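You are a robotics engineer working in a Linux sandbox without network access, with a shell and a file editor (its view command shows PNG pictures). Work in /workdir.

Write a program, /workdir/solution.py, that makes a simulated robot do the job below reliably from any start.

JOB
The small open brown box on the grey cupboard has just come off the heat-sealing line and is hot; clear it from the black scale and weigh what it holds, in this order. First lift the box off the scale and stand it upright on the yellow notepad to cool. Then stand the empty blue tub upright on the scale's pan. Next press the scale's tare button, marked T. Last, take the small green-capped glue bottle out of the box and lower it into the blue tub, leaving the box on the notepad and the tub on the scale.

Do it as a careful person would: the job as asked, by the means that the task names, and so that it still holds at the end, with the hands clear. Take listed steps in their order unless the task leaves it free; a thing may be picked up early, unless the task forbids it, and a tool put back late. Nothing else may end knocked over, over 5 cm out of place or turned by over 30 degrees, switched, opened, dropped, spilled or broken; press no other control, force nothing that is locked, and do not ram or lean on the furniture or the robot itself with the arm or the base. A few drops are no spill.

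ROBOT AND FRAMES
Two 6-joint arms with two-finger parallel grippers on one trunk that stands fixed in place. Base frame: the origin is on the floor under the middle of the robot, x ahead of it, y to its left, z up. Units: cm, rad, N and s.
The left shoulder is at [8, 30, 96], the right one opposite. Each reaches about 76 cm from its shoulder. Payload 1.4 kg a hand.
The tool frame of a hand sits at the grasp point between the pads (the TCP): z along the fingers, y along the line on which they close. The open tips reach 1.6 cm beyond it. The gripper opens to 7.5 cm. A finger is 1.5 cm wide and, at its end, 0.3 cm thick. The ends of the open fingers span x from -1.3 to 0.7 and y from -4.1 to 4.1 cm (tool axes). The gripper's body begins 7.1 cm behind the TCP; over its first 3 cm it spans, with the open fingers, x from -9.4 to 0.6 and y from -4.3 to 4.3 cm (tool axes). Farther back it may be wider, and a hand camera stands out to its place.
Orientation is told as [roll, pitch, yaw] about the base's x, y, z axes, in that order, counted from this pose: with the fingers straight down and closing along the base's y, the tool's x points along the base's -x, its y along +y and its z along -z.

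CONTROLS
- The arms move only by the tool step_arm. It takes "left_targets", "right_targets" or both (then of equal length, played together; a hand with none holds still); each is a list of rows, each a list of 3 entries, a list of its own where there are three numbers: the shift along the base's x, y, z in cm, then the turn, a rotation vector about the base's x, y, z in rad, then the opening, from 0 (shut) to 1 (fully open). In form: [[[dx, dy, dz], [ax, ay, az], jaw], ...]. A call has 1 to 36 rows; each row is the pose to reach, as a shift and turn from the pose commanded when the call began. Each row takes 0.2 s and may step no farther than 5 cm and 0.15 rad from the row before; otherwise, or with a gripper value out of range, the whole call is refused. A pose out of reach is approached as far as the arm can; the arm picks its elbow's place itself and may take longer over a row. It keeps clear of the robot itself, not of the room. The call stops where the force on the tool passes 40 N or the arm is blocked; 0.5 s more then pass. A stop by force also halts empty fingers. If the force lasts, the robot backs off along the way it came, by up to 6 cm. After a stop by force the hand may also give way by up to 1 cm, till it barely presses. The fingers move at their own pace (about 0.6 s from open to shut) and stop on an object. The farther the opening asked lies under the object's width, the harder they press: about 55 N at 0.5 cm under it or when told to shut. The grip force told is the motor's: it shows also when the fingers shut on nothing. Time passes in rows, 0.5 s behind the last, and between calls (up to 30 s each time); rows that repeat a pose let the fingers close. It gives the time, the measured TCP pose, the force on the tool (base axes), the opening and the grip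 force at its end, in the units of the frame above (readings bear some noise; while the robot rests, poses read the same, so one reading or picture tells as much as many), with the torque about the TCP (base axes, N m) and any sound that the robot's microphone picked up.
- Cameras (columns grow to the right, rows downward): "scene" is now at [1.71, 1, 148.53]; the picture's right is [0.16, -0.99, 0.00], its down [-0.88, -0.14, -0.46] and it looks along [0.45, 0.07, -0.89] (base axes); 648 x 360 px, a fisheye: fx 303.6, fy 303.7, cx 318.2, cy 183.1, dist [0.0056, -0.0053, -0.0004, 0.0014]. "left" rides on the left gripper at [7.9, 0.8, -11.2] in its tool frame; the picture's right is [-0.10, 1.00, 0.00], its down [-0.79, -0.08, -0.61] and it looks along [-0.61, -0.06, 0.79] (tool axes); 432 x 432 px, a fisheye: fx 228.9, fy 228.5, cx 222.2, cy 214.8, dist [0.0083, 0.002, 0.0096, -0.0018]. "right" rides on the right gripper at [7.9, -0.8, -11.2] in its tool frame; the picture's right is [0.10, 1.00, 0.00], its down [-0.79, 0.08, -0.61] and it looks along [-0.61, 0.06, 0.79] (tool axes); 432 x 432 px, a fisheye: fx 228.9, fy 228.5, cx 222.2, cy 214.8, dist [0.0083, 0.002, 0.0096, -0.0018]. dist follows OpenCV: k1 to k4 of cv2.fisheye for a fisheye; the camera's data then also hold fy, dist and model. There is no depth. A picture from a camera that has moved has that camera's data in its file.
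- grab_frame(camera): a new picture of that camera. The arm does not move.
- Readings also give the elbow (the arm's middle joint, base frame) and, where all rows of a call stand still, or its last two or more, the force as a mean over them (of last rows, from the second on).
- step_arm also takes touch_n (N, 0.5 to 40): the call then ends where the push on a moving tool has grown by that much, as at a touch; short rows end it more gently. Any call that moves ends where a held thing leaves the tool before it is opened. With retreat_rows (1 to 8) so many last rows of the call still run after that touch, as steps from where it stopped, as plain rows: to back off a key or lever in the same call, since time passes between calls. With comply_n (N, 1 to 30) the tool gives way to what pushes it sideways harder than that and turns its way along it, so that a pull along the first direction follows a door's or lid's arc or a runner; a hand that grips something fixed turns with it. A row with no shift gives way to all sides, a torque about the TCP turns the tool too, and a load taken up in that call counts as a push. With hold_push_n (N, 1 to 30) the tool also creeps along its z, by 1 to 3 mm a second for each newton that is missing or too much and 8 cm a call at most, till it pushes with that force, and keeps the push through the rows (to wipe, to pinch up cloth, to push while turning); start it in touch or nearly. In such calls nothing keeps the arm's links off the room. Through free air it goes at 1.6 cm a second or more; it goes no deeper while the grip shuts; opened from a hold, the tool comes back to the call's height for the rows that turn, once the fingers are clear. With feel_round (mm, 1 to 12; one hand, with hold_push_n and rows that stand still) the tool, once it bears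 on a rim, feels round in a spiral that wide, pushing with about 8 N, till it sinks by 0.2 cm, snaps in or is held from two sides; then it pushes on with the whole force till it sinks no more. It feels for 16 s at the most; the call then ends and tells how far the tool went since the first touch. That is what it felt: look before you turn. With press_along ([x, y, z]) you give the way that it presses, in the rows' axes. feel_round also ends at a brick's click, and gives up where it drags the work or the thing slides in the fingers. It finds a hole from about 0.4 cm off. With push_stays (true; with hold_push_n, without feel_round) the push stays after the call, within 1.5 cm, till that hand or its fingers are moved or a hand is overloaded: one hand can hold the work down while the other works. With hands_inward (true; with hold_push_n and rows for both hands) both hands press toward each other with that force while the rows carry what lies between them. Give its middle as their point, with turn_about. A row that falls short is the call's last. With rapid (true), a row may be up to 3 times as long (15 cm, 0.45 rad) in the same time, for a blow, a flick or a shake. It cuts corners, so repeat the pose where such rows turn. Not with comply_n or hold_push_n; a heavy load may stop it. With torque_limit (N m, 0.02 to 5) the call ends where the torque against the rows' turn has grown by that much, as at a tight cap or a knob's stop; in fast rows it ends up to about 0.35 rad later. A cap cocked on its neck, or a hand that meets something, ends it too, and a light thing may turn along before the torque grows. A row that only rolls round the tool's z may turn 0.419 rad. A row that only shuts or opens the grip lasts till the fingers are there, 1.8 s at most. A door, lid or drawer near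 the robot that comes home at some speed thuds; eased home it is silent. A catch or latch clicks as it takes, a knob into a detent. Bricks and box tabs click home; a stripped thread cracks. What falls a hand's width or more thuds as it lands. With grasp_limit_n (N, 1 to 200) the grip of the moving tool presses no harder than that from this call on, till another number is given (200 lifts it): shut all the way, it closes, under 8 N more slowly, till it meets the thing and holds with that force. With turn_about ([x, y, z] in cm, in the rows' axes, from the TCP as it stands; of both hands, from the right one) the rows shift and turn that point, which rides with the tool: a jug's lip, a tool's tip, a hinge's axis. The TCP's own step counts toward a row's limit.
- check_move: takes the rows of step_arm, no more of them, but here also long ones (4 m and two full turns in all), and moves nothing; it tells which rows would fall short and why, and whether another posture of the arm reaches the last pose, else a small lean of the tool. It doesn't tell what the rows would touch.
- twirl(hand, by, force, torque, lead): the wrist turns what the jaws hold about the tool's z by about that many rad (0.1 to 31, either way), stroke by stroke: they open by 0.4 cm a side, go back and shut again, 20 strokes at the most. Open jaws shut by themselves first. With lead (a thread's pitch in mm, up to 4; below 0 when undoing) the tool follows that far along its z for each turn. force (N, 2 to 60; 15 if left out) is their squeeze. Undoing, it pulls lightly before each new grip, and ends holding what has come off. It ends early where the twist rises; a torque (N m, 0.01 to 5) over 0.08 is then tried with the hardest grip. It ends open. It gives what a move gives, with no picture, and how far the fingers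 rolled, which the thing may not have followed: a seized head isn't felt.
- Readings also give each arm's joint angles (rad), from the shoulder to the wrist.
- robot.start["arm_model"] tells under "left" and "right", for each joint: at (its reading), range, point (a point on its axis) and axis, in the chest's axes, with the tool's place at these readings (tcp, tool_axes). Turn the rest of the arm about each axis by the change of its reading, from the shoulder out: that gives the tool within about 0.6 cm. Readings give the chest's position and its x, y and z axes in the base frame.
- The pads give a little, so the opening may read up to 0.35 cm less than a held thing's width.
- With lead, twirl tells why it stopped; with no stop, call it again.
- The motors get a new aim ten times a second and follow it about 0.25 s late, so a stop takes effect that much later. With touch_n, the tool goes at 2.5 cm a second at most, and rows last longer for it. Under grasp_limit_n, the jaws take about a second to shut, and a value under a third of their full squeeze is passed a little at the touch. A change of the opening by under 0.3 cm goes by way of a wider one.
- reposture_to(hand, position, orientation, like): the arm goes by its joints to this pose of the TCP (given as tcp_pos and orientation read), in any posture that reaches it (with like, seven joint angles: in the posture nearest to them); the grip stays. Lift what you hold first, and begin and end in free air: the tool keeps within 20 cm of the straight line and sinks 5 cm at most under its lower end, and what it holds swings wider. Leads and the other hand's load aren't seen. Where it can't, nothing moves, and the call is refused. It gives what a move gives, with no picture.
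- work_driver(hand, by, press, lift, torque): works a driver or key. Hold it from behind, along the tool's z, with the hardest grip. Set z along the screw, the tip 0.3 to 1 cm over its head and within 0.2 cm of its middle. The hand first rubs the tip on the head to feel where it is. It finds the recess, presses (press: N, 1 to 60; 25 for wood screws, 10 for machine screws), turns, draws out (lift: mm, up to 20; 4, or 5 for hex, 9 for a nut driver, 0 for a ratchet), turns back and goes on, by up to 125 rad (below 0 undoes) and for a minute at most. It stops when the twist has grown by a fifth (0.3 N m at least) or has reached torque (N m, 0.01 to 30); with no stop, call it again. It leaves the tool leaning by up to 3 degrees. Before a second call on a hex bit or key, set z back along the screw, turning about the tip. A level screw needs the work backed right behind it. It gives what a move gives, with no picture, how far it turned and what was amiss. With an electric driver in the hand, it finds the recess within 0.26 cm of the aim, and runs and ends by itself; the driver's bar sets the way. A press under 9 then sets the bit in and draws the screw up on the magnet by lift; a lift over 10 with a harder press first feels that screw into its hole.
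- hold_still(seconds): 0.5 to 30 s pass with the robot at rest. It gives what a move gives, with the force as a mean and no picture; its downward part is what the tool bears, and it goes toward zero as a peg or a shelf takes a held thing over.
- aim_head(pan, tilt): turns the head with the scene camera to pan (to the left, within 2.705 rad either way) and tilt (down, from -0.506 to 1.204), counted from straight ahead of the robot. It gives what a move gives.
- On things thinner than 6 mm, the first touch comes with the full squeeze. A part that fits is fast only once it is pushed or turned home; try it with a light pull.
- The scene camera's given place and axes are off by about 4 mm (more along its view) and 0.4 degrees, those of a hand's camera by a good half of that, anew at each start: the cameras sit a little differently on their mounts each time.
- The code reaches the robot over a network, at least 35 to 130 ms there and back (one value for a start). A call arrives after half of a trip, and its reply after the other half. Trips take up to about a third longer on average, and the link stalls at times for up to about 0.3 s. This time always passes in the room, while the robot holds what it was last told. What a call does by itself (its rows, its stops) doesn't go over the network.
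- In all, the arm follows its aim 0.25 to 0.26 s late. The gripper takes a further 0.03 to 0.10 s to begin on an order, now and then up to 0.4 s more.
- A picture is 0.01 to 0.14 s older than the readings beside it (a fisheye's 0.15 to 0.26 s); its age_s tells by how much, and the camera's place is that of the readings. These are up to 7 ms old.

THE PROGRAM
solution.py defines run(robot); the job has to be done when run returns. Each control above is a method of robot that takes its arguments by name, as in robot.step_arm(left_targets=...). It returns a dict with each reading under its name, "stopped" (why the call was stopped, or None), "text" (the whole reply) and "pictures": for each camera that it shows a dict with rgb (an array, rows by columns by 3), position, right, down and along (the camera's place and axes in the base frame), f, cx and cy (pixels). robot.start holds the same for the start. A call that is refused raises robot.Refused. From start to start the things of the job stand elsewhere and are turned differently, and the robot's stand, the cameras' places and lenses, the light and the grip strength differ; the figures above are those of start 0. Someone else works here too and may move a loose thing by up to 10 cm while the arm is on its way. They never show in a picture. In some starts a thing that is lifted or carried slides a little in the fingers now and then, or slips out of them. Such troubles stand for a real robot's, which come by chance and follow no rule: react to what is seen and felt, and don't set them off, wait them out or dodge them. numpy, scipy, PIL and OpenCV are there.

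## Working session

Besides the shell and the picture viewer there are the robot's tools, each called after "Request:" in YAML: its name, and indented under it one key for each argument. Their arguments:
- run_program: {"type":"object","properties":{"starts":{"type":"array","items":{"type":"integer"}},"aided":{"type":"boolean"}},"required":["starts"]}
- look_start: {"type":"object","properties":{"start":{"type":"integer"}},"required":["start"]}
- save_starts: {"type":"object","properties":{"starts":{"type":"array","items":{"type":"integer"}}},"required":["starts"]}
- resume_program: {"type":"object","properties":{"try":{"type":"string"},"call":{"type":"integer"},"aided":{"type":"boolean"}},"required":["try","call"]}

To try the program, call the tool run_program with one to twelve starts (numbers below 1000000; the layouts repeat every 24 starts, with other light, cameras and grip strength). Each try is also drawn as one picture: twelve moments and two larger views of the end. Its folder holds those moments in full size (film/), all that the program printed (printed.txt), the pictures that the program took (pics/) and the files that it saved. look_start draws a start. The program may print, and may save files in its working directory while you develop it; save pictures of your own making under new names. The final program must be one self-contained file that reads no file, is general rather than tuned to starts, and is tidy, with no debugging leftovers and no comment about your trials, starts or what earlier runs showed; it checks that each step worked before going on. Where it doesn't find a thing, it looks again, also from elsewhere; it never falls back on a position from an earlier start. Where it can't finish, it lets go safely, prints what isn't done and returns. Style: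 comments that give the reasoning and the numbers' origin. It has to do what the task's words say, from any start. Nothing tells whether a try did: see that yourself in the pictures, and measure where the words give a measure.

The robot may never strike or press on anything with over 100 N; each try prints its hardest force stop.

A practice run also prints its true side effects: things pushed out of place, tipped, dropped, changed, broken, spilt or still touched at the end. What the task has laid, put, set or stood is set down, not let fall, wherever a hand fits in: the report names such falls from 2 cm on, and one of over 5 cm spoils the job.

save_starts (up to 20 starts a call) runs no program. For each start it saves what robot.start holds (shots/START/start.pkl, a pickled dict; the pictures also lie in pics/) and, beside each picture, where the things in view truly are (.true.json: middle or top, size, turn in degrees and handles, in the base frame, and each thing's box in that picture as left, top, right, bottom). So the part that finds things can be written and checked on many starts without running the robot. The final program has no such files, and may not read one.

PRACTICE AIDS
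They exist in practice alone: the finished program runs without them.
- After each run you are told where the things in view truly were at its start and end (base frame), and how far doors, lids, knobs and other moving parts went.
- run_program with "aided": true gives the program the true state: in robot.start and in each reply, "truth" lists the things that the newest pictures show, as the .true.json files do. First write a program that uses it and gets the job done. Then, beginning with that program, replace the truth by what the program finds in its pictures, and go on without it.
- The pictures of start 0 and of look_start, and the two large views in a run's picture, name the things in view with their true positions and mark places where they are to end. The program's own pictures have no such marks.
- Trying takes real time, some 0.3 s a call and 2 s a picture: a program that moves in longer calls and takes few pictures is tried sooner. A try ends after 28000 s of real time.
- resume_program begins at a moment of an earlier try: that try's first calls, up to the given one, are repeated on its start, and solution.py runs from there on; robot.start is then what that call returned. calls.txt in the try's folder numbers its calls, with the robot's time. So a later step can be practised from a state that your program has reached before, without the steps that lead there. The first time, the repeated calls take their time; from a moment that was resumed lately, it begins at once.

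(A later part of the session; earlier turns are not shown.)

```bash
cd /workdir && cat src/f_eyes.py
```

```text
# ------------------------------------------------------------------ finding the things

THINGS = ("scale", "pad", "box", "tub", "bottle")
HAND_UNKNOWN = np.array([1.5] * 3 + [0.08] * 3)     # the motors' readings are off by up to 2 cm and 5 degrees
HAND_KNOWN = np.array([0.5] * 3 + [0.015] * 3)      # and that error changes by so much with the posture
IN_HAND = [0.2] * 3 + [0.02, 0.035, 0.02]  # a pinched thing swings most easily about the line of the jaws


def levels_under(world, points):
    """Height of the cupboard, notepad or scale under each point."""
    z = np.full(points.shape[:-1], TABLE)
    for name, size in (("pad", PAD_SIZE), ("scale", SCALE_SIZE)):
        if name in world:
            z[outside(put(inv(world[name]), points), size[:2]) < 0] = TABLE + size[2]
    return z


def at_rest(world, name, at):
    """A body for a thing that nobody holds: it stands flat on what is under its middle.

    Only where a higher edge props up one side of a container does the picture have to tell its lean.
    """
    if name in ("pad", "scale"):
        return Body(standing(*at[:2, 3], TABLE, yaw_of(at)), [1, 1, 0, 0, 0, 0.1])
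    level = levels_under(world, at[None, :3, 3])[0]
    if name == "bottle":
        # A round thing has no yaw; its frame is laid along its container, away from the robot.
        holder, yaw = holder_of(world, at), 0.0
        if holder:
            level = world[holder][2, 3] + CONTAINERS[holder].floor
            yaw = (yaw_of(world[holder]) + np.pi / 2) % np.pi - np.pi / 2
        return Body(standing(*at[:2, 3], level, yaw), [0.5, 0.5, 0.05, 0, 0, 0])
    step = levels_under(world, put(at, 0.9 * FEET[name])).max() - level
    lean = 0.003 + 0.06 * step
    return Body(standing(*at[:2, 3], level + step / 2, yaw_of(at)), [1, 1, 0.05, lean, lean, 0.1])


def probes_of(name):
    """Points just inside a thing's outline, which must all show its colour."""
    if name in ("pad", "scale"):
        length, width, height = PAD_SIZE if name == "pad" else SCALE_SIZE
        return block(np.linspace(-1, 1, 7) * (length / 2 - 1), np.linspace(-1, 1, 5) * (width / 2 - 1), [height])
    if name == "bottle":
        return np.vstack([disc(CAP_WIDTH - 1, BOTTLE_HEIGHT - down)[::3] for down in (0.1, 0.8)])
    c = CONTAINERS[name]
    return np.vstack([block(np.linspace(-1, 1, 5) * (size[0] / 2 - 0.8), [0.6 - size[1] / 2, size[1] / 2 - 0.6], [z])
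                      for size, z in ((c.foot, 0.8), (c.foot, c.height / 2), (c.rim, c.height - 0.5))])


def likely_places(views, world, name, arm_screens):
    """The places all over the cupboard's top that suit a thing's colour best."""
    step = 1.0 if name == "bottle" else 2.0
    spots = block(np.arange(44, 94, step), np.arange(-48, 66, step), [0])
    yaws = np.zeros(1) if name == "bottle" else rad(np.arange(-90, 90, 15))
    z = levels_under({} if name in ("pad", "scale") else world, spots)
    places = standing(spots[:, :1], spots[:, 1:2], z[:, None], yaws).reshape(-1, 4, 4)
    points, scores = put(places, probes_of(name)), 0
    for view in views:
        # What lies behind an arm or a container speaks neither for nor against a place.
        evidence = np.maximum(view.masks["box"], view.masks["tub"]) * (name != "bottle") - 1
        evidence[view.masks[PARTS[name][0]] > 0] = 1
        for solid, body, _ in arm_screens:
            corners = view.pixels(put(body.world(), solid.corners))
            if view.body.parent is None or body.parent is view.body.parent:
                cv2.fillConvexPoly(evidence, cv2.convexHull(corners.astype(np.int32)), 0)
        pixels = view.pixels(points)
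        scores = scores + (view.sample(evidence, pixels) * view.shows(pixels)).mean(1)
    found = []
    while len(found) < 5 and scores.max() > 0.1:
        best = places[np.argmax(scores)]
        found.append(best)
        scores[(norm(places[:, :2, 3] - best[:2, 3], axis=1) < 2.1)
               & (np.abs(np.sin(yaw_of(places) - yaw_of(best))) < 0.3)] = 0
    return found


class Scene:
    """The pictures of one moment, and the poses of hands and things that explain them."""

    def __init__(self, arms, world, pictures, grey, held):
        self.hands = {arm.name: Body(arm.at(), (HAND_KNOWN if arm.known() else HAND_UNKNOWN) * (arm.name in pictures))
                      for arm in arms}
        self.arm_screens = [screen for arm in arms for screen in arm.screens(self.hands[arm.name])]
        self.views = []
        for camera, p in pictures.items():
            at = camera_pose(p)
            arm = next((arm for arm in arms if arm.name == camera), None)
            self.views.append(View(p, Body(arm.mount @ inv(arm.read) @ at, parent=self.hands[camera]) if arm else Body(at)))
            self.views[-1].split_colours(grey.get(camera, grey.get("scene")))
            grey[camera] = self.views[-1].grey
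        self.bodies = {name: at_rest(world, name, at) for name, at in world.items()}
        if len(pictures) > 1:
            # Where a hand's picture disagrees, it is mostly the hand that is off, not the things.
            for body in self.bodies.values():
                body.spread *= [0.15, 0.15, 1, 1, 1, 0.15]
        self.carried = []
        if held:
            self.carried = [held.name]
            self.bodies[held.name] = Body(np.eye(4), IN_HAND, self.hands[held.arm.name], inv(held.grip))
            if holder_of(world, world["bottle"]) == held.name:
                self.carried.append("bottle")
                inside = inv(world[held.name]) @ world["bottle"]
                self.bodies["bottle"] = Body(inside, [0.5, 0.5, 0, 0, 0, 0], self.bodies[held.name])

    def world(self):
        return {name: body.world() for name, body in self.bodies.items()}

    def screens(self):
        """Containers hide with their walls only, so that the cap shows through the opening."""
        return self.arm_screens + [(solid, body, 0) for name, body in self.bodies.items() for solid in SCREENS[name]]

    def adjust(self, names, reaches=(12, 9, 6, 4, 3, 3), hands=True):
        """Fits these things; tells for each in how many points it should show, and the share that does."""
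        if not names:
            return {}
        wanted = [(name, k, part) for name in names for k in range(len(self.views)) for part in PARTS[name]]
        sights = [(self.views[k], part, self.bodies[name]) for name, k, part in wanted]
        free = [self.bodies[name] for name in names] + list(self.hands.values()) * hands
        for body in free:
            body.at = body.prior
        counts = {name: np.zeros((len(self.views), 2)) for name in names}
        for (name, k, _), (count, share) in zip(wanted, fit(sights, free, self.screens(), reaches)):
            counts[name][k] += count, count * share
        return {name: np.c_[c[:, 0], c[:, 1] / np.maximum(c[:, 0], 1)] for name, c in counts.items()}

    def search(self, name, share):
        """Looks for a thing all over the top. A place counts if more than this share of its outline shows."""
        world, kept, most = self.world(), self.bodies.get(name), 0
        views = self.views[:1] if name == "scale" else self.views
        for place in ([kept.prior] if kept else []) + likely_places(views, world, name, self.arm_screens):
            for reaches in ((12, 9, 6, 4), (9, 6, 4), (6, 4, 3)):
                self.bodies[name] = at_rest(world, name, place)
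                score = self.adjust([name], reaches, hands=False)[name][:len(views)]
                place = self.bodies[name].at
            if seen(score) and surplus(score, share) > most:
                kept, most = self.bodies[name], surplus(score, share)
        self.bodies.pop(name, None)
        if kept:
            self.bodies[name] = kept
        return most > 0

    def restart(self, body, starts, names, least):
        """Fits a body from each of these starts, and goes on from the best if its surplus is over least."""
        best = body.prior
        for body.prior in starts:
            self.adjust(names, (25, 20, 16, 12, 9, 6, 4, 3), hands=body in self.hands.values())
            body.prior = body.at
            scores = self.adjust(names, (4, 3), hands=body in self.hands.values())
            total = sum(surplus(score, 0.6) for score in scores.values())
            if total > least:
                best, least = body.at, total
        body.prior = best

    def explain(self):
        """Fits everything and searches what is not where it was. Returns the things seen and missed."""
        for name in THINGS:
            if name not in self.bodies:
                self.search(name, 0.65)
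        if "bottle" not in self.bodies and "box" in self.bodies:        # the task says that it is in there
            self.bodies["bottle"] = at_rest(self.world(), "bottle", self.bodies["box"].at)
        for hand in self.hands.values():
            if hand.spread[0] > HAND_KNOWN[0]:
                leans = itertools.product((0, 0.06, -0.06), repeat=2)
                self.restart(hand, [hand.prior @ pose(axes=turn([0, *lean])) for lean in leans], list(self.bodies), 0)
        scores = self.adjust(list(self.bodies))
        for name in self.carried[:1]:
            # It may have sunk in the fingers or swung about the pinch. Only a much better fit counts,
            # since a sliver of outline suits almost any pose.
            if surplus(scores[name], 0.7) < 0:
                body, slides = self.bodies[name], itertools.product((0, 0.15, -0.15, 0.3, -0.3, 0.5, -0.5), (0, 0.7))
                starts = [pose(-sunk * body.tail[:3, 2], turn([0, swing, 0])) for swing, sunk in slides]
                self.restart(body, starts, [name], max(surplus(scores[name], 0.6), 0) + 15)
                scores = self.adjust(list(self.bodies))
        # From low down the glossy scale mirrors the window, so only the head's view can speak against it.
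        against = {name: scores[name][:1 if name == "scale" else 2] for name in THINGS
                   if name in scores and name not in self.carried}
        doubted, missed = [name for name in against if surplus(against[name], 0.7) < -3], set()
        if doubted:
            self.adjust([name for name in scores if name not in doubted])
            for name in doubted:
                before = self.bodies[name].at = self.bodies[name].prior
                if self.search(name, 0.82 if len(self.views) > 1 else 0.7):
                    self.take_along(name, before)
                elif amiss(against[name]):
                    missed.add(name)
            scores.update(self.adjust([name for name in scores if name not in missed]))
        self.scores = scores
        return {name for name in scores if seen(scores[name])} - missed, missed

    def take_along(self, name, before):
        """A container that was moved has most likely taken its content along."""
        world, now = self.world(), self.bodies[name].at
        if "bottle" in world and "bottle" not in self.carried and holder_of({name: before}, world["bottle"]):
            self.bodies["bottle"] = at_rest(world, "bottle", now @ inv(before) @ world["bottle"])


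def surplus(score, share):
    """How many more points of an outline lie on an edge than this share of those in view.

    score holds, for each view, the outline's points in view and the share that lie on an edge.
    """
    return score[:, 0] @ (score[:, 1] - share)


def seen(score):
    plain = (score[:, 0] >= 16) & (score[:, 1] > 0.85)
    return plain.any() or (score[:, 0].sum() >= 8 and surplus(score, 0.6) > 0)


def amiss(score):
    return score[:, 0].sum() >= 12 and surplus(score, 0.33) < 0 and not seen(score)


def camera_pose(picture):
    return pose(picture["position"], np.array([picture["right"], picture["down"], picture["along"]]).T)


def mount_of(arm, picture):
    """A hand's camera sits about 2 mm off its given place; the fingertips in its picture tell how."""
    view = View(picture, Body(inv(arm.read) @ camera_pose(picture), [0.25] * 3 + [0.004] * 3))
    light, view.masks, sights = cv2.GaussianBlur(view.rgb.mean(2), (0, 0), 0.7), {}, []
    for name, side in TIPS.items():
        column, row = view.pixels(np.array([0, side * arm.gap / 2, 1.0])).astype(int)
        around = light[row - 15:row + 15, column - 15:column + 15]
        view.masks[name] = (light < np.percentile(around, [8, 70]).mean()).astype(np.float32)
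        sights.append((view, name, Body(pose([0, side * arm.gap / 2, 0]))))
    scores = fit(sights, [view.body], [], (9, 6, 4, 3, 3))
    return view.body.at @ inv(view.body.prior) if min(share for _, share in scores) > 0.7 else None


def lettering_width(view, scale):
    """How wide the text on the scale's display is, or None if the display is not in plain view."""
    y, x = np.meshgrid(np.arange(-4.3, 4.3, 0.05), np.arange(-2.2, 2.2, 0.05))
    pixels = view.pixels(put(scale, DISPLAY + np.stack([x, y, 0 * x], -1)))
    patch = view.sample(view.rgb[..., 1], pixels).astype(np.uint8)
    lit = cv2.threshold(patch, 0, 1, cv2.THRESH_OTSU)[1]
    blobs = cv2.findContours(lit, cv2.RETR_EXTERNAL, cv2.CHAIN_APPROX_SIMPLE)[0]
    panel = cv2.convexHull(max(blobs, key=cv2.contourArea)) if blobs else np.zeros((1, 1, 2), np.int32)
    if not 0.85 < cv2.contourArea(panel) * 0.05 ** 2 / np.prod(DISPLAY_SIZE) < 1.2:
        return None
    inner = cv2.erode(cv2.fillConvexPoly(0 * lit, panel, 1), np.ones((9, 9)))
    ink = y[0, (inner > lit).sum(0) > 3]
    return np.ptp(ink) if len(ink) else None
```

```bash
cd /workdir && cat src/g_job.py src/z_dev.py
```

```text
# ------------------------------------------------------------------ the job

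Held = namedtuple("Held", "arm name grip gap origin")
FREE, CARRY, FINE = 1.0, 3.0, 8.0           # paces: 1 is about 15 cm a second on average
PINCHED = {"box": (0.08, 0.9), "tub": (0.08, 1.1), "bottle": (1.9, 3.4)}    # openings that mean a hold
HEAD_AIMS = [(0.1, 0.75), (-0.15, 0.85), (0.35, 0.65)]      # pan and tilt; each shows the whole top
ZERO_WIDTH = 3.3                            # the display's "0 g" is 2.7 cm wide, and each digit adds 1.15


class Setback(Exception):
    """A step did not go as planned. The job looks again and goes on from what it sees."""


def parked(arm):
    """Beside the head's view of the cupboard, and well before its front edge."""
    return pose([34, 44 * arm.side, 106], leaning(0.9, 0.0))


def lookout(arm, world, tool, gap):
    """A pose behind and above a grip, from which the hand's camera sees into things."""
    ahead = unit(tool[:3, 2] * [1, 1, 0])
    home = homeward(arm, tool)
    over = max(np.arccos(-tool[2, 2]) - rad(46), 0)
    for rise, back, dip in itertools.product((8, 6.5, 5), (8, 11), (over, over / 2, 0)):
        at = nudged(tool, np.r_[rise * UP + back * unit(home - 2 * ahead), dip * np.cross(UP, ahead)])
        if np.isfinite(arm.strain(at)) and clearance(world, put(at, hand_points(gap))) > 1.5:
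            return at
    return shifted(tool, 5 * UP + 9 * home)


def backed_off(world, tool, gap, room):
    """The tool drawn out of a grip, half upward and half along its fingers, till it is over all rims."""
    way = unit(UP - tool[:3, 2])
    filled = [(SHAPES[name], inv(world[name])) for name in world.keys() & SKINS.keys()]
    for far in np.arange(0, 12, 0.25):
        points = put(shifted(tool, far * way), hand_points(gap))
        if all(solid.gap(put(frame, points)).min() > room for solid, frame in filled):
            break
    return shifted(tool, far * way)


class Job:
    def __init__(self, robot):
        self.robot, self.arms = robot, [Arm("left"), Arm("right")]
        self.world, self.grey, self.seen, self.missed = {}, {}, set(), set()
        self.held, self.heard, self.tared, self.presses = None, "", False, 0
        self.head_aims = itertools.cycle(HEAD_AIMS)
        for arm in self.arms:
            arm.note(robot.start)
            arm.aimed = arm.read

    # ---- moving

    def call(self, control, **arguments):
        reply = getattr(self.robot, control)(**arguments)
        self.heard = str(reply.get("heard"))
        for arm in self.arms:
            arm.note(reply)
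        if self.held:
            self.follow()
        return reply

    def follow(self):
        """The held thing and its content go with the hand; once the fingers are shut, it has fallen."""
        arm, name, grip = self.held[:3]
        at = arm.at() @ inv(grip)
        if arm.gap < PINCHED[name][0]:
            print(f"The {name} has slipped out of the fingers.")
            self.held, at = None, at_rest(self.world, name, standing(*at[:2, 3], TABLE + 2, yaw_of(at))).at
        change = at @ inv(self.world[name])
        for rider in riders(self.world, name):
            self.world[rider] = change @ self.world[rider]

    def steer(self, arm, change, pace):
        """Moves the arm's aim along a straight line, starting and ending softly.

        Near the straight arm a short way takes a wide swing of the elbow, and that makes the soft
        arm bounce. So the rows are spaced by the joints' angles as well as by the tool's way.
        """
        shares = np.linspace(0, 1, 41)
        angles = arm.posture(np.array([nudged(arm.aimed, share * change) for share in shares]) @ arm.error)[2:]
        # At their fastest the rows step 1.57 times their mean: 4.7 cm or 0.12 rad.
        plain = max(norm(change[:3]) / 3.0, norm(change[3:]) / 0.075, 1e-6) / 40
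        efforts = np.r_[0, np.cumsum(np.maximum(np.abs(np.diff(angles)).max(0) / 0.1, plain))]
        count = int(pace * efforts[-1]) + 2
        parts = -(-count // 36)
        eased = (1 - np.cos(np.linspace(0, np.pi, -(-count // parts) + 1))) / 2
        for part in range(parts):
            marks = np.interp((part + eased) / parts * efforts[-1], efforts, shares)
            steps = np.outer(marks[1:] - marks[0], change)
            rows = [[step[:3].tolist(), step[3:].tolist(), arm.jaw / FULL_GAP] for step in steps]
            lead, held = -arm.lag(), self.held
            stopped = self.call("step_arm", **{arm.name + "_targets": rows})["stopped"]
            arm.aimed = nudged(arm.read, lead) if stopped else nudged(arm.aimed, steps[-1])
            if stopped or self.held is not held:
                raise Setback(f"The {arm.name} arm's move was cut short ({stopped}).")

    def go(self, arm, path, pace):
        """Places are aimed at from where the tool reads, which takes out the friction's lag.

        Turns are not: chasing the sticky wrist would only throw the fingertips about.
        """
        for target in path:
            self.steer(arm, np.r_[(arm.reading_for(target) - arm.read)[:3, 3], arm.turn_toward(target)], pace)
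            self.check_free(arm)

    def check_free(self, arm):
        """The soft arm gives way long before it feels much: a touch shows as more lag than friction makes.

        Friction leaves the free tool up to 0.8 cm aside of its aim, 0.9 over, 2.4 under and 3.5 degrees off.
        """
        lag = arm.lag()
        if norm(lag[:2]) > 1.7 or not -3.8 < lag[2] < 2.0 or norm(lag[3:]) > rad(6):
            raise Setback(f"The {arm.name} hand is held up.")

    def settle(self, arm, target, aside, high):
        """Nudges the aim until the tool is within these distances of the target's place."""
        for _ in range(5):
            off = (target - arm.at())[:3, 3]
            off[2] *= abs(off[2]) > high
            if norm(off) < aside:
                break
            self.steer(arm, np.r_[0.8 * off, 0, 0, 0], FINE)
            self.check_free(arm)

    def creep(self, arm, target):
        """Goes in short steps, each aimed anew, so that friction can't take the tool off its line."""
        self.go(arm, dense([arm.at(), target], 1.3)[1:], FINE / 2)

    def ease(self, arm):
        """Takes back what the aim lies sideways or downward beyond the tool, so that it stops pressing."""
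        lag = arm.lag()
        self.steer(arm, np.r_[lag[:2], max(lag[2], 0), lag[3:] * (norm(lag[3:]) > rad(4))], FREE)

    def travel(self, arm, target, pace=FREE):
        way = free_way(arm, self.world, arm.at(), target, arm.jaw)
        if way is None:
            raise Setback(f"There is no free way for the {arm.name} hand.")
        self.go(arm, way.poses, pace)

    def set_jaws(self, arm, gap, step=FULL_GAP):
        """Steps of under 0.3 cm would make the jaws open wider first."""
        count = max(int(abs(gap - arm.jaw) / step), 1)
        gaps = list(np.linspace(arm.jaw, gap, count + 1)[1:]) + [gap]
        arm.jaw, arm.sag = gap, np.zeros(3)
        self.call("step_arm", **{arm.name + "_targets": [[[0, 0, 0], [0, 0, 0], g / FULL_GAP] for g in gaps]})

    def park(self, arm):
        """Draws an empty hand out from among the things and takes it out of the head's view."""
        target = parked(arm)
        if norm((arm.at() - target)[:3, 3]) > 4:
            way = None
            if self.world:
                self.creep(arm, backed_off(self.world, arm.at(), arm.jaw, 1.5))
                way = free_way(arm, self.world, arm.at(), target, arm.jaw)
            self.go(arm, way.poses if way else [shifted(arm.at(), 4 * UP + 8 * homeward(arm, arm.at())), target], FREE)

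    # ---- looking

    def look(self, arm=None):
        """Takes the head's picture and a hand's, and corrects what is known of hand and things."""
        held = self.held
        self.call("hold_still", seconds=0.5)            # pictures are up to 0.26 s old
        if self.held is not held:
            raise Setback("The hand is empty.")
        pictures = {}
        for camera in ("scene", arm.name) if arm else ("scene",):
            pictures[camera] = self.robot.grab_frame(camera=camera)["pictures"][camera]
        scene = Scene(self.arms, self.world, pictures, self.grey, self.held)
        self.seen, self.missed = scene.explain()
        self.world = scene.world()
        if arm:
            marks = np.array([[0, 0]] + [score[1] for name, score in scene.scores.items() if name not in scene.carried])
            if self.held or surplus(marks, 0) > 25:
                arm.correct(scene.hands[arm.name].at, surplus(marks, 0.65) > 25)
        if self.held:
            self.held = self.held._replace(grip=inv(self.world[self.held.name]) @ arm.at())
        return scene

    def watch(self, arm, *needed):
        """A look on the way: nothing may have been moved, and what is needed must not be gone."""
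        before = dict(self.world)
        scene = self.look(arm)
        for name in [name for name in THINGS if name not in scene.carried]:
            change = change_between(before[name], self.world[name])
            moved = max(norm(change[:3]), 10 * abs(np.sin(change[5])) * (name != "bottle")) > (1.5 if name in needed else 3)
            if moved or (name in needed and name in self.missed):
                raise Setback(f"The {name} is not where it was.")
        return scene

    def overlook(self, arm):
        """Shows the scale and its surroundings to a hand's camera from a safe distance."""
        if not arm.known():
            mount = mount_of(arm, self.robot.grab_frame(camera=arm.name)["pictures"][arm.name])
            arm.mount = arm.mount if mount is None else mount
        target = self.world["scale"][:3, 3] if "scale" in self.world else np.array([60.0, 0, TABLE])
        place = np.array([target[0] - 19, target[1] + np.clip(30 * arm.side - target[1], -16, 16), 107])
        self.travel(arm, pose(place, leaning(rad(42), np.arctan2(*(target - place)[1::-1]) * 0.7)))
        scene = self.look(arm)
        self.park(arm)
        return scene

    def survey(self):
        """Finds the things with the arms out of the way, if need be with the head turned or by a hand.

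        The bottle may be hidden in the box; it is looked for when its turn comes.
        """
        for arm in self.arms:
            self.park(arm)
        unseen = set(THINGS) - {"bottle"}
        for eye in [None] * len(HEAD_AIMS) + self.arms:
            self.overlook(eye) if eye else self.look()
            unseen -= self.seen
            if not unseen:
                return
            self.turn_head()
        raise Setback("Not found: " + ", ".join(sorted(unseen)) + ".")

    def turn_head(self):
        pan, tilt = next(self.head_aims)
        self.call("aim_head", pan=pan, tilt=tilt)

    # ---- moving a thing

    def plan(self, name, takers):
        move = plan_move(self.arms, self.world, name, takers)
        if move is None:
            raise Setback(f"No grip of the {name} is in reach.")
        if abs(move.gap - move.arm.jaw) > 0.1:
            self.set_jaws(move.arm, move.gap)
        return move

    def take(self, name):
        """Closes in on a thing, looking after each stage, and grips it. Returns its goal."""
        move = self.plan(name, self.arms)
        arm = move.arm
        self.travel(arm, lookout(arm, self.world, self.world[name] @ move.grip, move.gap))
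        self.watch(arm, name)
        move = self.plan(name, [arm])

        def aim(room=None):
            tool = self.world[name] @ move.grip
            return backed_off(self.world, tool, move.gap, room) if room else tool

        aside = 0.15 if name == "bottle" else 0.25
        self.travel(arm, aim(2.2), CARRY)
        self.watch(arm, name)
        self.creep(arm, aim(0.7))
        self.settle(arm, aim(0.7), 0.25, 0.5)
        self.watch(arm, name)
        self.settle(arm, aim(0.7), aside, 0.6)
        self.creep(arm, aim())
        self.settle(arm, aim(), aside, 0.3)
        self.watch(arm, name)
        self.settle(arm, aim(), aside + 0.05, 0.45)
        self.set_jaws(arm, 0.0, 0.45)
        if not PINCHED[name][0] < arm.gap < PINCHED[name][1]:
            self.set_jaws(arm, move.gap, 0.45)
            raise Setback(f"The fingers did not close on the {name}.")
        self.held = Held(arm, name, inv(self.world[name]) @ arm.at(), move.gap, self.world[name])
        return move.goal

    def lift(self):
        """Takes the held thing up and out of what it stands in, unless it is free already."""
        arm, name, grip = self.held[:3]
        start = self.world[name]
        source = holder_at(self.world, name, start)
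        feet = put(start, FEET[name])
        lacking = 1 - (feet[:, 2] - levels_under(self.world, feet)).min() / 2
        shares = np.linspace(0, 1, 5)[1:] if source else [min(lacking, 1)]
        if shares[-1] > 0.2:
            path = [way_out(arm, start, grip, source, share) for share in shares]
            self.go(arm, path, FINE)
            if (path[-1] - arm.at())[2, 3] > 0.4:
                self.go(arm, path[-1:], FINE)

    def level(self):
        """Turns a lifted container upright, as the tall bottle in it falls over at little more than 5 degrees."""
        arm, name, grip = self.held[:3]
        # After a rise, some 40 % of the wrist's lag is friction; the rest is the load's and stays.
        arm.sag = 0.6 * arm.lag()[3:] @ arm.read[:3, :3]
        tool = pose(arm.at()[:3, 3], turn(yaw_of(self.world[name]) * UP) @ grip[:3, :3])
        if not np.isfinite(arm.strain(tool, SPAN_MOST)):
            return arm.at()
        self.go(arm, [tool], FINE)
        return tool

    def deliver(self, goal=None):
        """Carries the held thing to the goal, else to the best place in reach, and sets it down."""
        arm, name = self.held[:2]
        self.lift()
        self.watch(arm)
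        start = self.level() if name in CONTAINERS else arm.at()
        way = goal is not None and carrying_way(arm, self.world, name, start, self.held.grip, goal)
        if not way:
            move = plan_move(self.arms, self.world, name, [arm], self.held.grip)
            goal = move.goal if move else self.held.origin
            way = carrying_way(arm, self.world, name, start, self.held.grip, goal)
        if not way:
            raise Setback(f"There is no free way for the {name}.")
        support = support_of(self.world, name, goal)
        local = inv(self.world.get(support, np.eye(4))) @ goal

        def place():
            return self.world.get(support, np.eye(4)) @ local

        def aim(share):
            return way_out(arm, place(), self.held.grip, holder_at(self.world, name, place()), share)

        self.go(arm, way.poses[:-1] + [shifted(way.poses[-1], 0.5 * UP)], CARRY)
        self.watch(arm, support)
        self.settle(arm, aim(1), 0.3, 1.2)
        self.go(arm, [aim(share) for share in ((0.8, 0.55, 0.3, 0.12) if support in CONTAINERS else (0.65,))], FINE)
        self.watch(arm)
        self.set_down(place())

    def set_down(self, goal):
        """Lowers the held thing upright onto its place until it sinks no more, and lets go."""
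        arm, name, grip, gap = self.held[:4]
        self.settle(arm, shifted(goal, 1.2 * UP) @ grip, 0.2, 1.2)
        stalled = 0
        for _ in range(16):
            off, was = (goal @ grip - arm.at())[:3, 3], arm.read[2, 3]
            self.steer(arm, np.r_[0.6 * off[:2] * (off[2] < -0.5), -0.4, arm.turn_toward(goal @ grip)], FINE)
            stalled = stalled + 1 if off[2] > -0.6 and was - arm.read[2, 3] < 0.12 else 0
            print("   lower %.2f lag %.2f" % (self.world[name][2, 3] - goal[2, 3], arm.lag()[2]))
            if stalled == 2 or arm.lag()[2] > 1.7:
                break
        self.steer(arm, np.r_[0, 0, 0.7, 0, 0, 0], FINE)
        self.held = None
        self.set_jaws(arm, max(gap, 4.0) if name == "bottle" else gap, 0.45)

    # ---- the tare

    def tare(self):
        """Presses the T key with the shut fingertips; the display must then show a single digit."""
        arm, grip = plan_press(self.arms, self.world)

        def aim(height, back=0):
            return shifted(self.world["scale"] @ grip, [-back, 0, height])

        self.set_jaws(arm, 0.0)
        self.travel(arm, aim(7, 3))
        self.watch(arm, "scale")
        self.go(arm, [aim(3)], CARRY)
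        self.watch(arm, "scale")
        self.creep(arm, aim(0.8))
        self.watch(arm, "scale")
        self.settle(arm, aim(0.8), 0.15, 0.5)
        # The arm yields about 0.5 cm per newton; each further press is a little firmer.
        self.presses += 1
        for _ in range(12):
            off = (aim(0) - arm.at())[:3, 3]
            self.steer(arm, np.r_[0.6 * off[:2], -0.7, 0, 0, 0], FINE / 2)
            print("   press", -off.round(2), arm.lag()[:3].round(1))
            if "click" in self.heard or arm.lag()[2] > min(2 + self.presses, 5):
                break
        self.ease(arm)
        self.go(arm, [aim(3), aim(7, 3)], CARRY)
        width = lettering_width(self.look(arm).views[1], self.world["scale"])
        print("   width", width)
        if width is None or width > ZERO_WIDTH:
            raise Setback("The display does not show 0 g.")
        self.tared = True

    # ---- the whole

    def next_step(self):
        world = self.world
        if margin_on("pad", world["pad"], "box", world["box"]) < 0.2:
            return "box"
        if margin_on("scale", world["scale"], "tub", world["tub"]) < -0.3:
            return "tub"
        if not self.tared:
            return "tare"
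        if holder_of(world, world["bottle"]) != "tub":
            return "bottle"
        return None

    def advance(self):
        """Does what is due as things now stand. Tells whether the job is done."""
        if self.held:
            self.deliver()
        self.survey()
        for arm in self.arms:
            if not arm.known():
                self.overlook(arm)
        step = self.next_step()
        if step == "tare":
            self.tare()
        elif step:
            self.deliver(self.take(step))
        return step is None

    def work(self):
        self.turn_head()
        setbacks = 0
        for _ in range(24):
            try:
                if self.advance():
                    print("DONE")
                    return
            except Setback as reason:
                print("Setback:", reason)
                setbacks += 1
                if setbacks > 6:
                    return
                for arm in self.arms:
                    self.ease(arm)


def run(robot):
    Job(robot).work()


# ---- development only
import pickle, traceback, time, io, contextlib


class Recorder:
    def __init__(self, robot):
        self.robot, self.start, self.Refused, self.log = robot, robot.start, robot.Refused, [("start", {}, robot.start)]
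        self.truth, self.last, self.looks, self.bias = {}, robot.start, [], None

    def __getattr__(self, name):
        def call(**arguments):
            reply = getattr(self.robot, name)(**arguments)
            self.log.append((name, arguments, reply))
            if name == "grab_frame":
                self.truth.update({t["name"]: t for t in reply.get("truth", [])})
            else:
                self.last = reply
            if reply.get("stopped"):
                print("   call", len(self.log) - 1, "stopped:", reply["stopped"])
            for key in reply:
                if key == "heard" and reply[key]:
                    print("   call", len(self.log) - 1, key, reply[key])
            return reply
        return call


TRUE_NAMES = {"box": "small open box", "tub": "blue tub", "pad": "notepad", "scale": "kitchen scale", "bottle": "lid"}
MIDDLES = {"box": 6.1, "tub": 4.4, "pad": .4, "scale": .9, "bottle": 9.9}


def trace(self, scene, arm):
    r = self.robot
    out = "#%d %s" % (len(r.log) - 1, arm.name[0] if arm else "-")
    if arm:
        hand = scene.hands[arm.name]
        c = change_between(hand.prior, hand.at)
        out += " dh%.1f/%.1f" % (norm(c[:3]), np.degrees(norm(c[3:])))
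    for name in THINGS:
        if name in scene.scores:
            t = r.truth.get(TRUE_NAMES[name])
            e = t and put(self.world[name], np.array([[0, 0, MIDDLES[name]]]))[0] - t["centre"]
            if t and name == "scale" and r.bias is None:
                r.bias = e
            e = t and e - (0 if r.bias is None else r.bias)
            score = scene.scores[name]
            if name in self.missed or getattr(self, "meant", [0])[0] == name or (t and norm(e) > 0.7) or score[:, 0] @ (score[:, 1] - .7) < -2:
                out += " %s%s[%s]" % (name[:3], "!" if name in self.missed else "" if name in self.seen else "?",
                                      ",".join("%d:%d" % (n, 100 * s) for n, s in score))
                if t:
                    out += "(%.1f %.1f %.1f%s)" % (*e, " tilt%d" % t["tilt"] if t.get("tilt") else "")
    if arm:
        out += " lag%s" % change_between(arm.aimed, arm.read)[:3].round(1)
        if getattr(self, "meant", None):
            c = change_between(self.world[self.meant[0]] @ self.meant[1].grip, arm.at())
            out += " off%s/%.0f" % (np.array([c[:3] @ unit(arm.at()[:3, 2] * [1, 1, 0]), c[:3] @ arm.at()[:3, 1], c[2]]).round(2), np.degrees(norm(c[3:])))
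    if self.held:
        at = self.world[self.held.name]
        slid = scene.bodies[self.held.name].at
        out += " HELD z%.2f lean%.1f gap%.2f slid%.1f/%.0f" % (at[2, 3], np.degrees(lean_of(at)), self.held.arm.gap, norm(slid[:3, 3]), np.degrees(norm(turn_of(slid[:3, :3]))))
    r.truth = {}
    r.looks.append((len(r.log) - 1, scene.before))
    print(out)
    if hasattr(type(r.robot), "draw"):
        r.robot.draw(self, scene, len(r.log) - 1)


def say(self, m, name):
    p = self.world[name] @ m.grip
    self.meant = name, m
    print("PLAN %s %s > %s gap %.1f pitch %.0f yaw %.0f grip %s span %.1f/%.1f price %.1f" % (
        name, m.arm.name, m.goal[:3, 3].round(1), m.gap, np.degrees(np.arccos(-p[2, 2])), np.degrees(np.arctan2(p[1, 2], p[0, 2])),
        m.grip[:3, 3].round(1), m.arm.posture(p).span, m.arm.posture(m.goal @ m.grip)[0], m.price))


job_look, job_plan, job_mount = Job.look, Job.plan, mount_of


def traced_look(self, arm=None):
    scene = job_look(self, arm)
    trace(self, scene, arm)
    return scene


def traced_plan(self, name, takers):
    move = job_plan(self, name, takers)
    if len(takers) == 1:
        say(self, move, name)
    return move


def mount_of(arm, picture):
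    out = job_mount(arm, picture)
    if out is None:
        print("NO MOUNT")
    return out


Job.look, Job.plan = traced_look, traced_plan
scene_init = Scene.__init__


def kept_init(self, arms, world, pictures, grey, held):
    self.before = ([dict(vars(a)) for a in arms], dict(world), list(pictures), dict(grey), held and (held.arm.name, *held[1:]))
    scene_init(self, arms, world, pictures, grey, held)


Scene.__init__ = kept_init
real_run = run


def run(robot):
    recorder = Recorder(robot)
    if hasattr(type(robot), "draw"):
        return real_run(recorder)
    text, began = io.StringIO(), time.time()
    with contextlib.redirect_stdout(text):
        try:
            real_run(recorder)
        except Exception:
            print("CRASH", traceback.format_exc())
    text.write("real %.0f s, own %.0f s\n" % (time.time() - began, time.process_time()))
    open("trace.txt", "w").write(text.getvalue())
    for name, arguments, reply in recorder.log:
        reply.pop("text", None) if not reply.get("stopped") else None
    pickle.dump((recorder.log, recorder.looks), open("log.pkl", "wb"))
```

```bash
cd /workdir/dev && ls && cat sub.py pl.py sum.sh slides.py why.py && ls ../runs | tail -30
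```

```text
bounce.py
build.sh
col.pkl
col.py
cols.py
cols012.pkl
cols013.pkl
e1.py
err.py
first.py
hands.pkl
hands.py
jo.py
jo2.py
jo3.py
kin.pkl
kin.py
kin0.py
kin2.py
lag.py
lib.py
m0.png
m1.png
m2.png
m3.png
mock.py
mont.py
multi.py
pics.py
pl.py
r0.txt
r1.txt
reach.py
replay.pkl
replay.py
rp.sh
see.py
shape.py
slides.py
spans.py
sub.py
sum.sh
t1.py
t2.py
tab.py
tipfit.py
tipfit2.py
tips.py
topple.py
tr.sh
tri.py
tru.py
why.py
win.py
worst.py
z.png
z1.png
z2.png
z3.png
def sub(f,a,b,n=1):
    f='/workdir/src/'+f+'.py';s=open(f).read(); assert s.count(a)>=1,(f,a); assert n==0 or s.count(a)==n,(f,a,s.count(a)); open(f,'w').write(s.replace(a,b))
from lib import *
import time
globals().update(load('a_geom','b_things','c_vision','d_arm','e_plan','f_eyes','g_job'))
np.set_printoptions(precision=2,suppress=True,linewidth=200)
def true_world(s):
    T={}
    for c in ['scene','left','right']:
        for t in json.load(open(f'/workdir/shots/{s%24}/pics/000_{c}.true.json'))['things']: T.setdefault(t['name'],t)
    def st(n,z,dy=0): t=T[n];return standing(t['centre'][0],t['centre'][1],z,rad(t['yaw']+dy))
    return dict(box=st('small open box',83.8),tub=st('blue tub',82),pad=st('notepad',82,90),scale=st('kitchen scale',82,90),bottle=st('small open box',84.1))

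def desc(m,w,name):
    t=m.goal@m.grip;p=w[name]@m.grip
    where='tub' if name=='bottle' and holder_of(w,m.goal)=='tub' else {82.0:'table',82.8:'pad',83.8:'pan'}.get(round(m.goal[2,3],1))
    ex=' m%.1f'%margin_on('pad',w['pad'],name,m.goal) if where=='pad' else ''
    if name=='bottle': ex+=' g%.1f'%m.gap
    way=carrying_way(m.arm,w,name,way_out(m.arm,w[name],m.grip,holder_at(w,name,w[name])),m.grip,m.goal);ex+=' w%.1f'%way.price
    return '%s %s>%s%s p%.0f d%.1f s%.1f/%.1f (%.1f)'%(name,m.arm.name[0],where,ex,np.degrees(np.arccos(-p[2,2])),{'box':12.2,'tub':8.8,'bottle':11}[name]-m.grip[2,3],m.arm.posture(p)[0],m.arm.posture(t)[0],m.price)
if __name__=='__main__':
  arms=[Arm('left'),Arm('right')]
  for s in map(int,sys.argv[1:]):
    w=true_world(s);out=[];t=time.time()
    for name in ('box','tub','bottle'):
        for k in range(3):
            m=plan_move(arms,w,name,arms)
            if m is None: out.append(name+' NONE');break
            out.append(desc(m,w,name))
            if name=='box': w['bottle']=m.goal@inv(w['box'])@w['bottle']
            w[name]=m.goal
            if {'box':lambda:margin_on('pad',w['pad'],name,m.goal)>.9,'tub':lambda:m.goal[2,3]>83.7,'bottle':lambda:holder_of(w,m.goal)=='tub'}[name](): break
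    print(s,' | '.join(out),'%.0fs'%(time.time()-t),flush=True)
#!/bin/bash
# sum.sh RUN : plans and setbacks of every start
for d in /workdir/runs/$1_start*; do echo -n "== ${d##*start}: "; awk '/^#/{c=$1} /slid/{split($NF,a,"[d/]"); if(a[2]>0.6||a[3]>4) print c,$NF} !/^#|lower|press|width|click|real/{print c, $0}' $d/trace.txt | sed -e 's/ grip \[[^]]*\]//; s/ span.*//; s/ yaw [-0-9]*//; s/PLAN //; s/ > \[[^]]*\]//; s/ gap /g/; s/ pitch /p/; s/ left/ L/; s/ right/ R/; s/Setback/SB/' | cut -c1-150 | paste -sd'|' ; done
from see import *
# slides.py RUNNO : jumps of the held thing's true middle in the tool frame, and rotation lag when holding
N={'box':'small open box','tub':'blue tub','bottle':'lid'}
for d in sorted(sum([glob.glob('/workdir/runs/%s_start*'%r) for r in sys.argv[1:]],[])):
    log,looks=pickle.load(open(d+'/log.pkl','rb'));arms={s:Arm(s) for s in('left','right')};out=[];last=None;cur=None
    for i,(nm,a,r) in enumerate(log):
        if nm!='step_arm' or 'truth' not in r: continue
        side='left' if 'left_targets' in a else 'right';rows=a[side+'_targets'];arm=arms[side];arm.note(r)
        T={t['name']:t for t in r['truth']}
        if rows[-1][2]>0 or arm.gap<.08: 
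            if cur: out.append('%s@%d-%d net%.1f%s'%(cur[0],cur[1],i,norm(last-cur[2]),cur[3]))
            cur=None;continue
        name=cur[0] if cur else 'bottle' if arm.gap>1.5 else min(('box','tub'),key=lambda n:norm(T[N[n]]['centre']-arm.read[:3,3]) if N[n] in T else 99)
        if N[name] not in T: continue
        p=put(inv(arm.read),np.array([T[N[name]]['centre']]))[0]
        if not cur: cur=[name,i,p,'']
        elif norm(p-last)>.55+.03*norm(rows[-1][0]): cur[3]+=' !%d%s'%(i,(p-last).round(1))
        last=p
    print(os.path.basename(d)[9:],' | '.join(out))
from see import *
log,looks=logs(sys.argv[1]);av,world,cams,grey,held=dict(looks)[int(sys.argv[2])]
arms=[Arm('left'),Arm('right')]
for a,v in zip(arms,av): vars(a).update(v)
for n,p in world.items(): print(n,p[:3,3],np.degrees(yaw_of(p)).round())
g=cap_grips(world);start=world['bottle'];src=holder_at(world,'bottle',start)
for arm in arms:
    print(arm.name,'zeros',np.degrees(arm.zeros),'err',change_between(np.eye(4),arm.error))
    t=start@g.poses;a=arm.posture(t).span;out=way_out(arm,start,g.poses,src);b=arm.posture(out).span
    for k in np.argsort(np.maximum(a,b))[:6]:
        print('  pitch %.0f yaw %.0f gap %.1f price %.1f span %.2f out %.2f'%(np.degrees(np.arccos(-t[k,2,2])),np.degrees(np.arctan2(t[k,1,2],t[k,0,2])),g.gaps[k],g.prices[k],a[k],b[k]),out[k,:3,3],np.degrees(np.arccos(-out[k,2,2])).round(), visit_prices(arm,start[None],g.poses[k:k+1],src))
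012_start6
012_start9
013_start103
013_start104
013_start106
013_start107
013_start108
013_start110
013_start112
013_start113
013_start115
013_start116
013_start117
013_start118
014_start106
014_start107
014_start108
014_start201
014_start203
014_start206
014_start208
014_start211
014_start212
014_start213
014_start214
014_start215
015_start215
016_start215
017_start215
018_start215
```

```bash
cd /workdir/dev && cat mock.py rp.sh worst.py topple.py; nproc; free -g
```

```text
"""Offline smoke test: kinematic robot, flat-coloured ray-cast pictures.  mock.py START [event ...]"""
from lib import *
import cv2,time
G=load('a_geom','b_things','c_vision','d_arm','e_plan','f_eyes','g_job','z_dev');globals().update(G)
from pl import true_world
np.set_printoptions(precision=2,suppress=True,linewidth=200)
class Mock:
    class Refused(Exception): pass
    def draw(self,*a): pass
    def __init__(s,start,events):
        s.w=true_world(start);d=pickle.load(open(f'/workdir/shots/{start%24}/start.pkl','rb'));s.d=d;s.events=events
        s.a={n:Arm(n) for n in('left','right')};s.held=None;s.n=0;s.tare=0;s.head=d['head pan, tilt'];s.rays={};s.count={}
        r=np.random.default_rng(start)
        for n,a in s.a.items():
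            a.note(d);a.aimed=a.read.copy();a.error=nudged(np.eye(4),r.normal(size=6)*([.5]*3+[.025]*3));a.cam=inv(a.read)@camera_pose(d['pictures'][n])
        s.start={**d,**s.reply()}
    def reply(s,stopped=None):
        o={'stopped':stopped,'text':'','t':s.n}
        for n,a in s.a.items():
            o.update({n+'_tcp_pos':list(a.read[:3,3]),n+'_orientation':list(Rotation.from_matrix(a.read[:3,:3]@STRAIGHT_DOWN).as_euler('xyz')),n+'_finger_gap':a.gap,
              n+'_elbow':list((np.array([8,30*a.side,96])+a.posture(a.at())[1])/2+[0,0,12]),n+'_contact_force':[0,0,0]})
        return o
    def hold_still(s,seconds): return s.reply()
    def aim_head(s,pan,tilt): s.head=pan,tilt;return s.reply()
    def put_thing(s,name,at):
        if holder_of(s.w,s.w['bottle'])==name: s.w['bottle']=at@inv(s.w[name])@s.w['bottle']
        s.w[name]=at
    def level(s,name,at):
        h=name=='bottle' and holder_of(s.w,standing(*at[:2,3],84))
        return s.w[h][2,3]+CONTAINERS[h].floor if h else levels_under(s.w,at[None,:3,3])[0]
    def drop(s,lie=False):
        a,name,g=s.held;at=s.w[name];z=s.level(name,at);print('      [mock] %s let go %.1f high'%(name,at[2,3]-z))
        s.put_thing(name,standing(*at[:2,3],z,yaw_of(at)));s.held=None
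        if lie: s.w[name]=lie(s,name)
    def step_arm(s,left_targets=None,right_targets=None,**k):
        s.n+=1
        for n,rows in(('left',left_targets),('right',right_targets)):
            if not rows: continue
            a=s.a[n];assert 1<=len(rows)<=36;prev=np.zeros(6);base=a.aimed
            for r in rows:
                c=np.r_[r[0],r[1]];assert norm((c-prev)[:3])<=5 and norm((c-prev)[3:])<=.15 and 0<=r[2]<=1,(c,prev);prev=c
                a.aimed=nudged(base,c);a.read=a.aimed.copy();a.gap=r[2]*7.5
                if not np.isfinite(a.strain(a.at(),51.7)): print('      [mock] out of reach',a.posture(a.at())[0].round(1))
                if s.held and s.held[0] is a:
                    name=s.held[1];wd=2.55 if name=='bottle' else .2
                    if a.gap>wd+.2: s.drop();continue
                    a.gap=wd;at=a.at()@inv(s.held[2]);low=s.level(name,at)-at[2,3]
                    if low>0 and lean_of(at)<.3: a.read=shifted(a.read,low*UP)
                    s.put_thing(name,a.at()@inv(s.held[2]))
                elif not s.held:
                    for name in('bottle','box','tub'):
                        line=put(inv(s.w[name])@a.at(),np.array([[.3,y,.8] for y in np.linspace(-.4,.4,9)]))
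                        if a.gap<(2.7 if name=='bottle' else .3) and gap_to(name,line).min()<.1: s.held=a,name,inv(s.w[name])@a.at();a.gap=2.55 if name=='bottle' else .2;s.count[name]=s.count.get(name,0)+1;break
                tip=(inv(s.w['scale'])@a.at()@np.r_[FINGERTIP,1])[:3]-BUTTON
                if a.gap<.1 and norm(tip[:2])<3 and tip[2]<-.2:
                    a.read=shifted(a.read,(-.2-tip[2])*UP)
                    if norm(tip[:2])<1.1 and tip[2]<-1: s.tare=s.weight()
                skip=(s.held[1],) if s.held else ()
                if a.gap>1 and clearance(s.w,put(a.at(),hand_points(a.gap)),skip)<-.1 and not (a.gap<2.9 and len(set(map(str,[q[0] for q in rows])))==1): print('      [mock] touch',s.n,{m:round(gap_to(m,put(inv(t)@a.at(),hand_points(a.gap))).min(),1) for m,t in s.w.items()})
                for e in list(s.events):
                    out=e(s,a)
                    if out: s.events.remove(e)
                    if isinstance(out,str): return s.reply(out)
        return s.reply()
    def weight(s):
        return sum(m for n,m in(('box',20),('tub',45),('bottle',45)) if outside(put(inv(s.w['scale']),s.w[n][None,:3,3]),SCALE_SIZE[:2])[0]<0 and not(s.held and s.held[1]==n))
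    def grab_frame(s,camera):
        p=dict(s.d['pictures'][camera])
        if camera=='scene':
            R=turn([0,0,s.head[0]])@turn([0,s.head[1],0]);told=true=pose([3.7,.8,151.1],np.array([-R[:,1],-R[:,2],R[:,0]]).T)
        else: a=s.a[camera];told,true=a.read@a.cam,a.at()@a.cam
        p.update(position=told[:3,3],right=told[:3,0],down=told[:3,1],along=told[:3,2])
        v=View(p,Body(np.eye(4)))
        if camera not in s.rays: s.rays[camera]=v.rays(np.stack(np.meshgrid(np.arange(v.width),np.arange(v.height)),-1)).reshape(-1,3).astype(np.float32)
        rays=s.rays[camera]@true[:3,:3].T.astype(np.float32);eye=true[:3,3];depth=np.full(len(rays),1e3,np.float32);im=np.tile(np.float32([140,150,185]),(len(rays),1))
        parts=[(Solid(block([47,92],[-50,70],[0,82])),np.eye(4),(100,105,112)),(SHAPES['scale'],s.w['scale'],(35,36,42)),(SHAPES['display'],s.w['scale'],(140,160,145)),(SHAPES['pad'],s.w['pad'],(165,170,115)),
          (Solid(disc(3.2,0),disc(3.2,8.8)),s.w['bottle'],(120,70,20)),(Solid(disc(2.7,8.8),disc(2.7,11)),s.w['bottle'],(15,90,55))]
        txt=str(s.weight()-s.tare)+' g'
        for i,ch in enumerate(txt):
            y=(len(txt)/2-i-.5)*1.05
            if ch!=' ': parts.append((Solid(block([-9.3,-8.1],[y-.35,y+.35],[1.9,1.92])),s.w['scale'],(30,35,30)))
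        for n,col in(('box',(95,75,35)),('tub',(20,25,110))):
            c=CONTAINERS[n];parts+=[(q,s.w[n],col) for q in SCREENS[n]+[Solid(ring(*c.foot,0,0),ring(*c.foot,0,c.floor))]]
        for a in s.a.values():
            parts+=[(q,b.world(),(40,40,42)) for q,b,_ in a.screens(Body(a.at()))[:-2] if q.gap(put(inv(b.world()),eye[None]))[0]>1]
            parts+=[(SHAPES[n],a.at()@pose([0,sd*a.gap/2,0]),(40,40,42)) for n,sd in TIPS.items()]
        for q,at,col in parts:
            c=put(at,q.corners);m=c.mean(0)-eye;rr=norm(c-c.mean(0),axis=1).max()
            idx=np.nonzero(rays@unit(m)>(np.sqrt(1-(rr/norm(m))**2) if rr<norm(m) else -1))[0]
            e=put(inv(at),eye[None])[0];en,le=q.crossings(e,e+300*rays[idx]@at[:3,:3]);t=en.max(1)*300
            hit=(t<le.min(1)*300)&(t<depth[idx])&(t>0);depth[idx[hit]]=t[hit];im[idx[hit]]=col
        p['rgb']=cv2.GaussianBlur(im.reshape(v.height,v.width,3),(0,0),.6).astype(np.uint8)
        T=[dict(name=TRUE_NAMES[n],centre=put(at,np.array([[0,0,MIDDLES[n]]]))[0]) for n,at in s.w.items()]
        return dict(pictures={camera:p},truth=T)
def mover(name,d,dyaw=0,near=9):
    def e(s,a):
        if not s.held and gap_to(name,put(inv(s.w[name]),a.at()[None,:3,3]))[0]<near and s.n>8:
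            print('      [mock] moved',name);at=nudged(s.w[name],np.r_[d,0,0,0,dyaw]);at[2,3]=82 if name in('pad','scale') else s.level(name,at);s.put_thing(name,at);return True
    return e
def slip(name,after,lie=False):
    def e(s,a):
        if s.held and s.held[1]==name and norm(s.w[name][:3,3]-e.__dict__.setdefault('p',s.w[name][:3,3]))>after:
            s.drop(lie);a.gap=0;return 'the held thing left the tool'
    return e
def slide(name,after,c):
    def e(s,a):
        if s.held and s.held[1]==name and norm(s.w[name][:3,3]-e.__dict__.setdefault('p',s.w[name][:3,3]))>after:
            at=s.w[name];tcp=a.at()[:3,3];at=shifted(pose(tcp,turn(c[3]*a.at()[:3,1]))@shifted(at,-tcp),c[:3]);s.held=a,name,inv(at)@a.at();print('      [mock] slid');return True
    return e
def lying(yaw): return lambda s,n:standing(*s.w[n][:2,3],s.w[n][2,3]+1.6,yaw)@pose([-3,0,0],turn([0,np.pi/2,0]))
def leaning_in(yaw,lean): return lambda s,n:standing(*s.w[n][:2,3],s.w[n][2,3]+1.6*np.sin(lean),yaw+yaw_of(s.w[holder_of(s.w,s.w[n])]))@pose([0,0,0],turn([0,lean,0]))
if __name__=='__main__':
    m=Mock(int(sys.argv[1]),[eval(e) for e in sys.argv[2:]]);t=time.time();G['run'](m);w=m.w
    print('END box margin %.1f tub margin %.1f tare %d bottle in %s calls %d %.0fs'%(margin_on('pad',w['pad'],'box',w['box']),margin_on('scale',w['scale'],'tub',w['tub']),m.tare,holder_of(w,w['bottle']),m.n,time.time()-t))
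#!/bin/bash
# rp.sh RUNS... [NAME=value]: replay in two processes
export OMP_NUM_THREADS=1; cd /workdir/dev; python3 replay.py "$@"
import pickle,numpy as np,sys
O=pickle.load(open('replay.pkl','rb'));lim=float(sys.argv[1]) if len(sys.argv)>1 else 1.0;last={}
for o in O:
    bad=[n for n,e in o['E'].items() if np.linalg.norm(e)>lim]
    tilt=np.ndim(o['post']) and np.degrees(np.linalg.norm(o['post'][3:5]))>2.2
    key=(o['d'],tuple(bad),bool(tilt))
    if (bad or tilt) and key!=last: print(o['d'][9:],o['call'],o['arm'],o['held'],{n:o['E'][n].round(1).tolist() for n in bad},'TILT' if tilt else '',' '.join('%s[%s]'%(n[:3],','.join('%d:%d'%(p,100*q) for p,q in s)) for n,s in o['scores'].items()))
    last=key
from see import *
import re
for d in sorted(glob.glob('/workdir/runs/*_start*')):
    if not os.path.exists(d+'/log.pkl') or (len(sys.argv)>1 and os.path.basename(d)[:3]<sys.argv[1]): continue
    try: log=pickle.load(open(d+'/log.pkl','rb'))
    except Exception as e: continue
    if isinstance(log,tuple): log=log[0]
    out=[];held=False;n=0
    for i,(nm,a,r) in enumerate(log):
        if nm!='step_arm' or 'truth' not in r: continue
        side='left' if 'left_targets' in a else 'right';rows=a[side+'_targets']
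        T={t['name']:t for t in r['truth']}
        b=T.get('small open box');g=T.get('glue bottle') or T.get('lid')
        if b and 0.08<r[side+'_finger_gap']<0.3 and norm(np.array(r[side+'_tcp_pos'])-b['centre'])<11 and b['centre'][2]>89.95 or (b and g and abs(g.get('tilt',0))>3 and out and n<1):
            out.append('%d/%s'%(b.get('tilt',0),g.get('tilt',0) if g else '?'))
            if g and g.get('tilt',0)>20: n+=1
            if n>1: break
    print(os.path.basename(d),' '.join(out[:16]))
2
               total        used        free      shared  buff/cache   available
Mem:               3           0           3           0           0           3
Swap:              0           0           0
```

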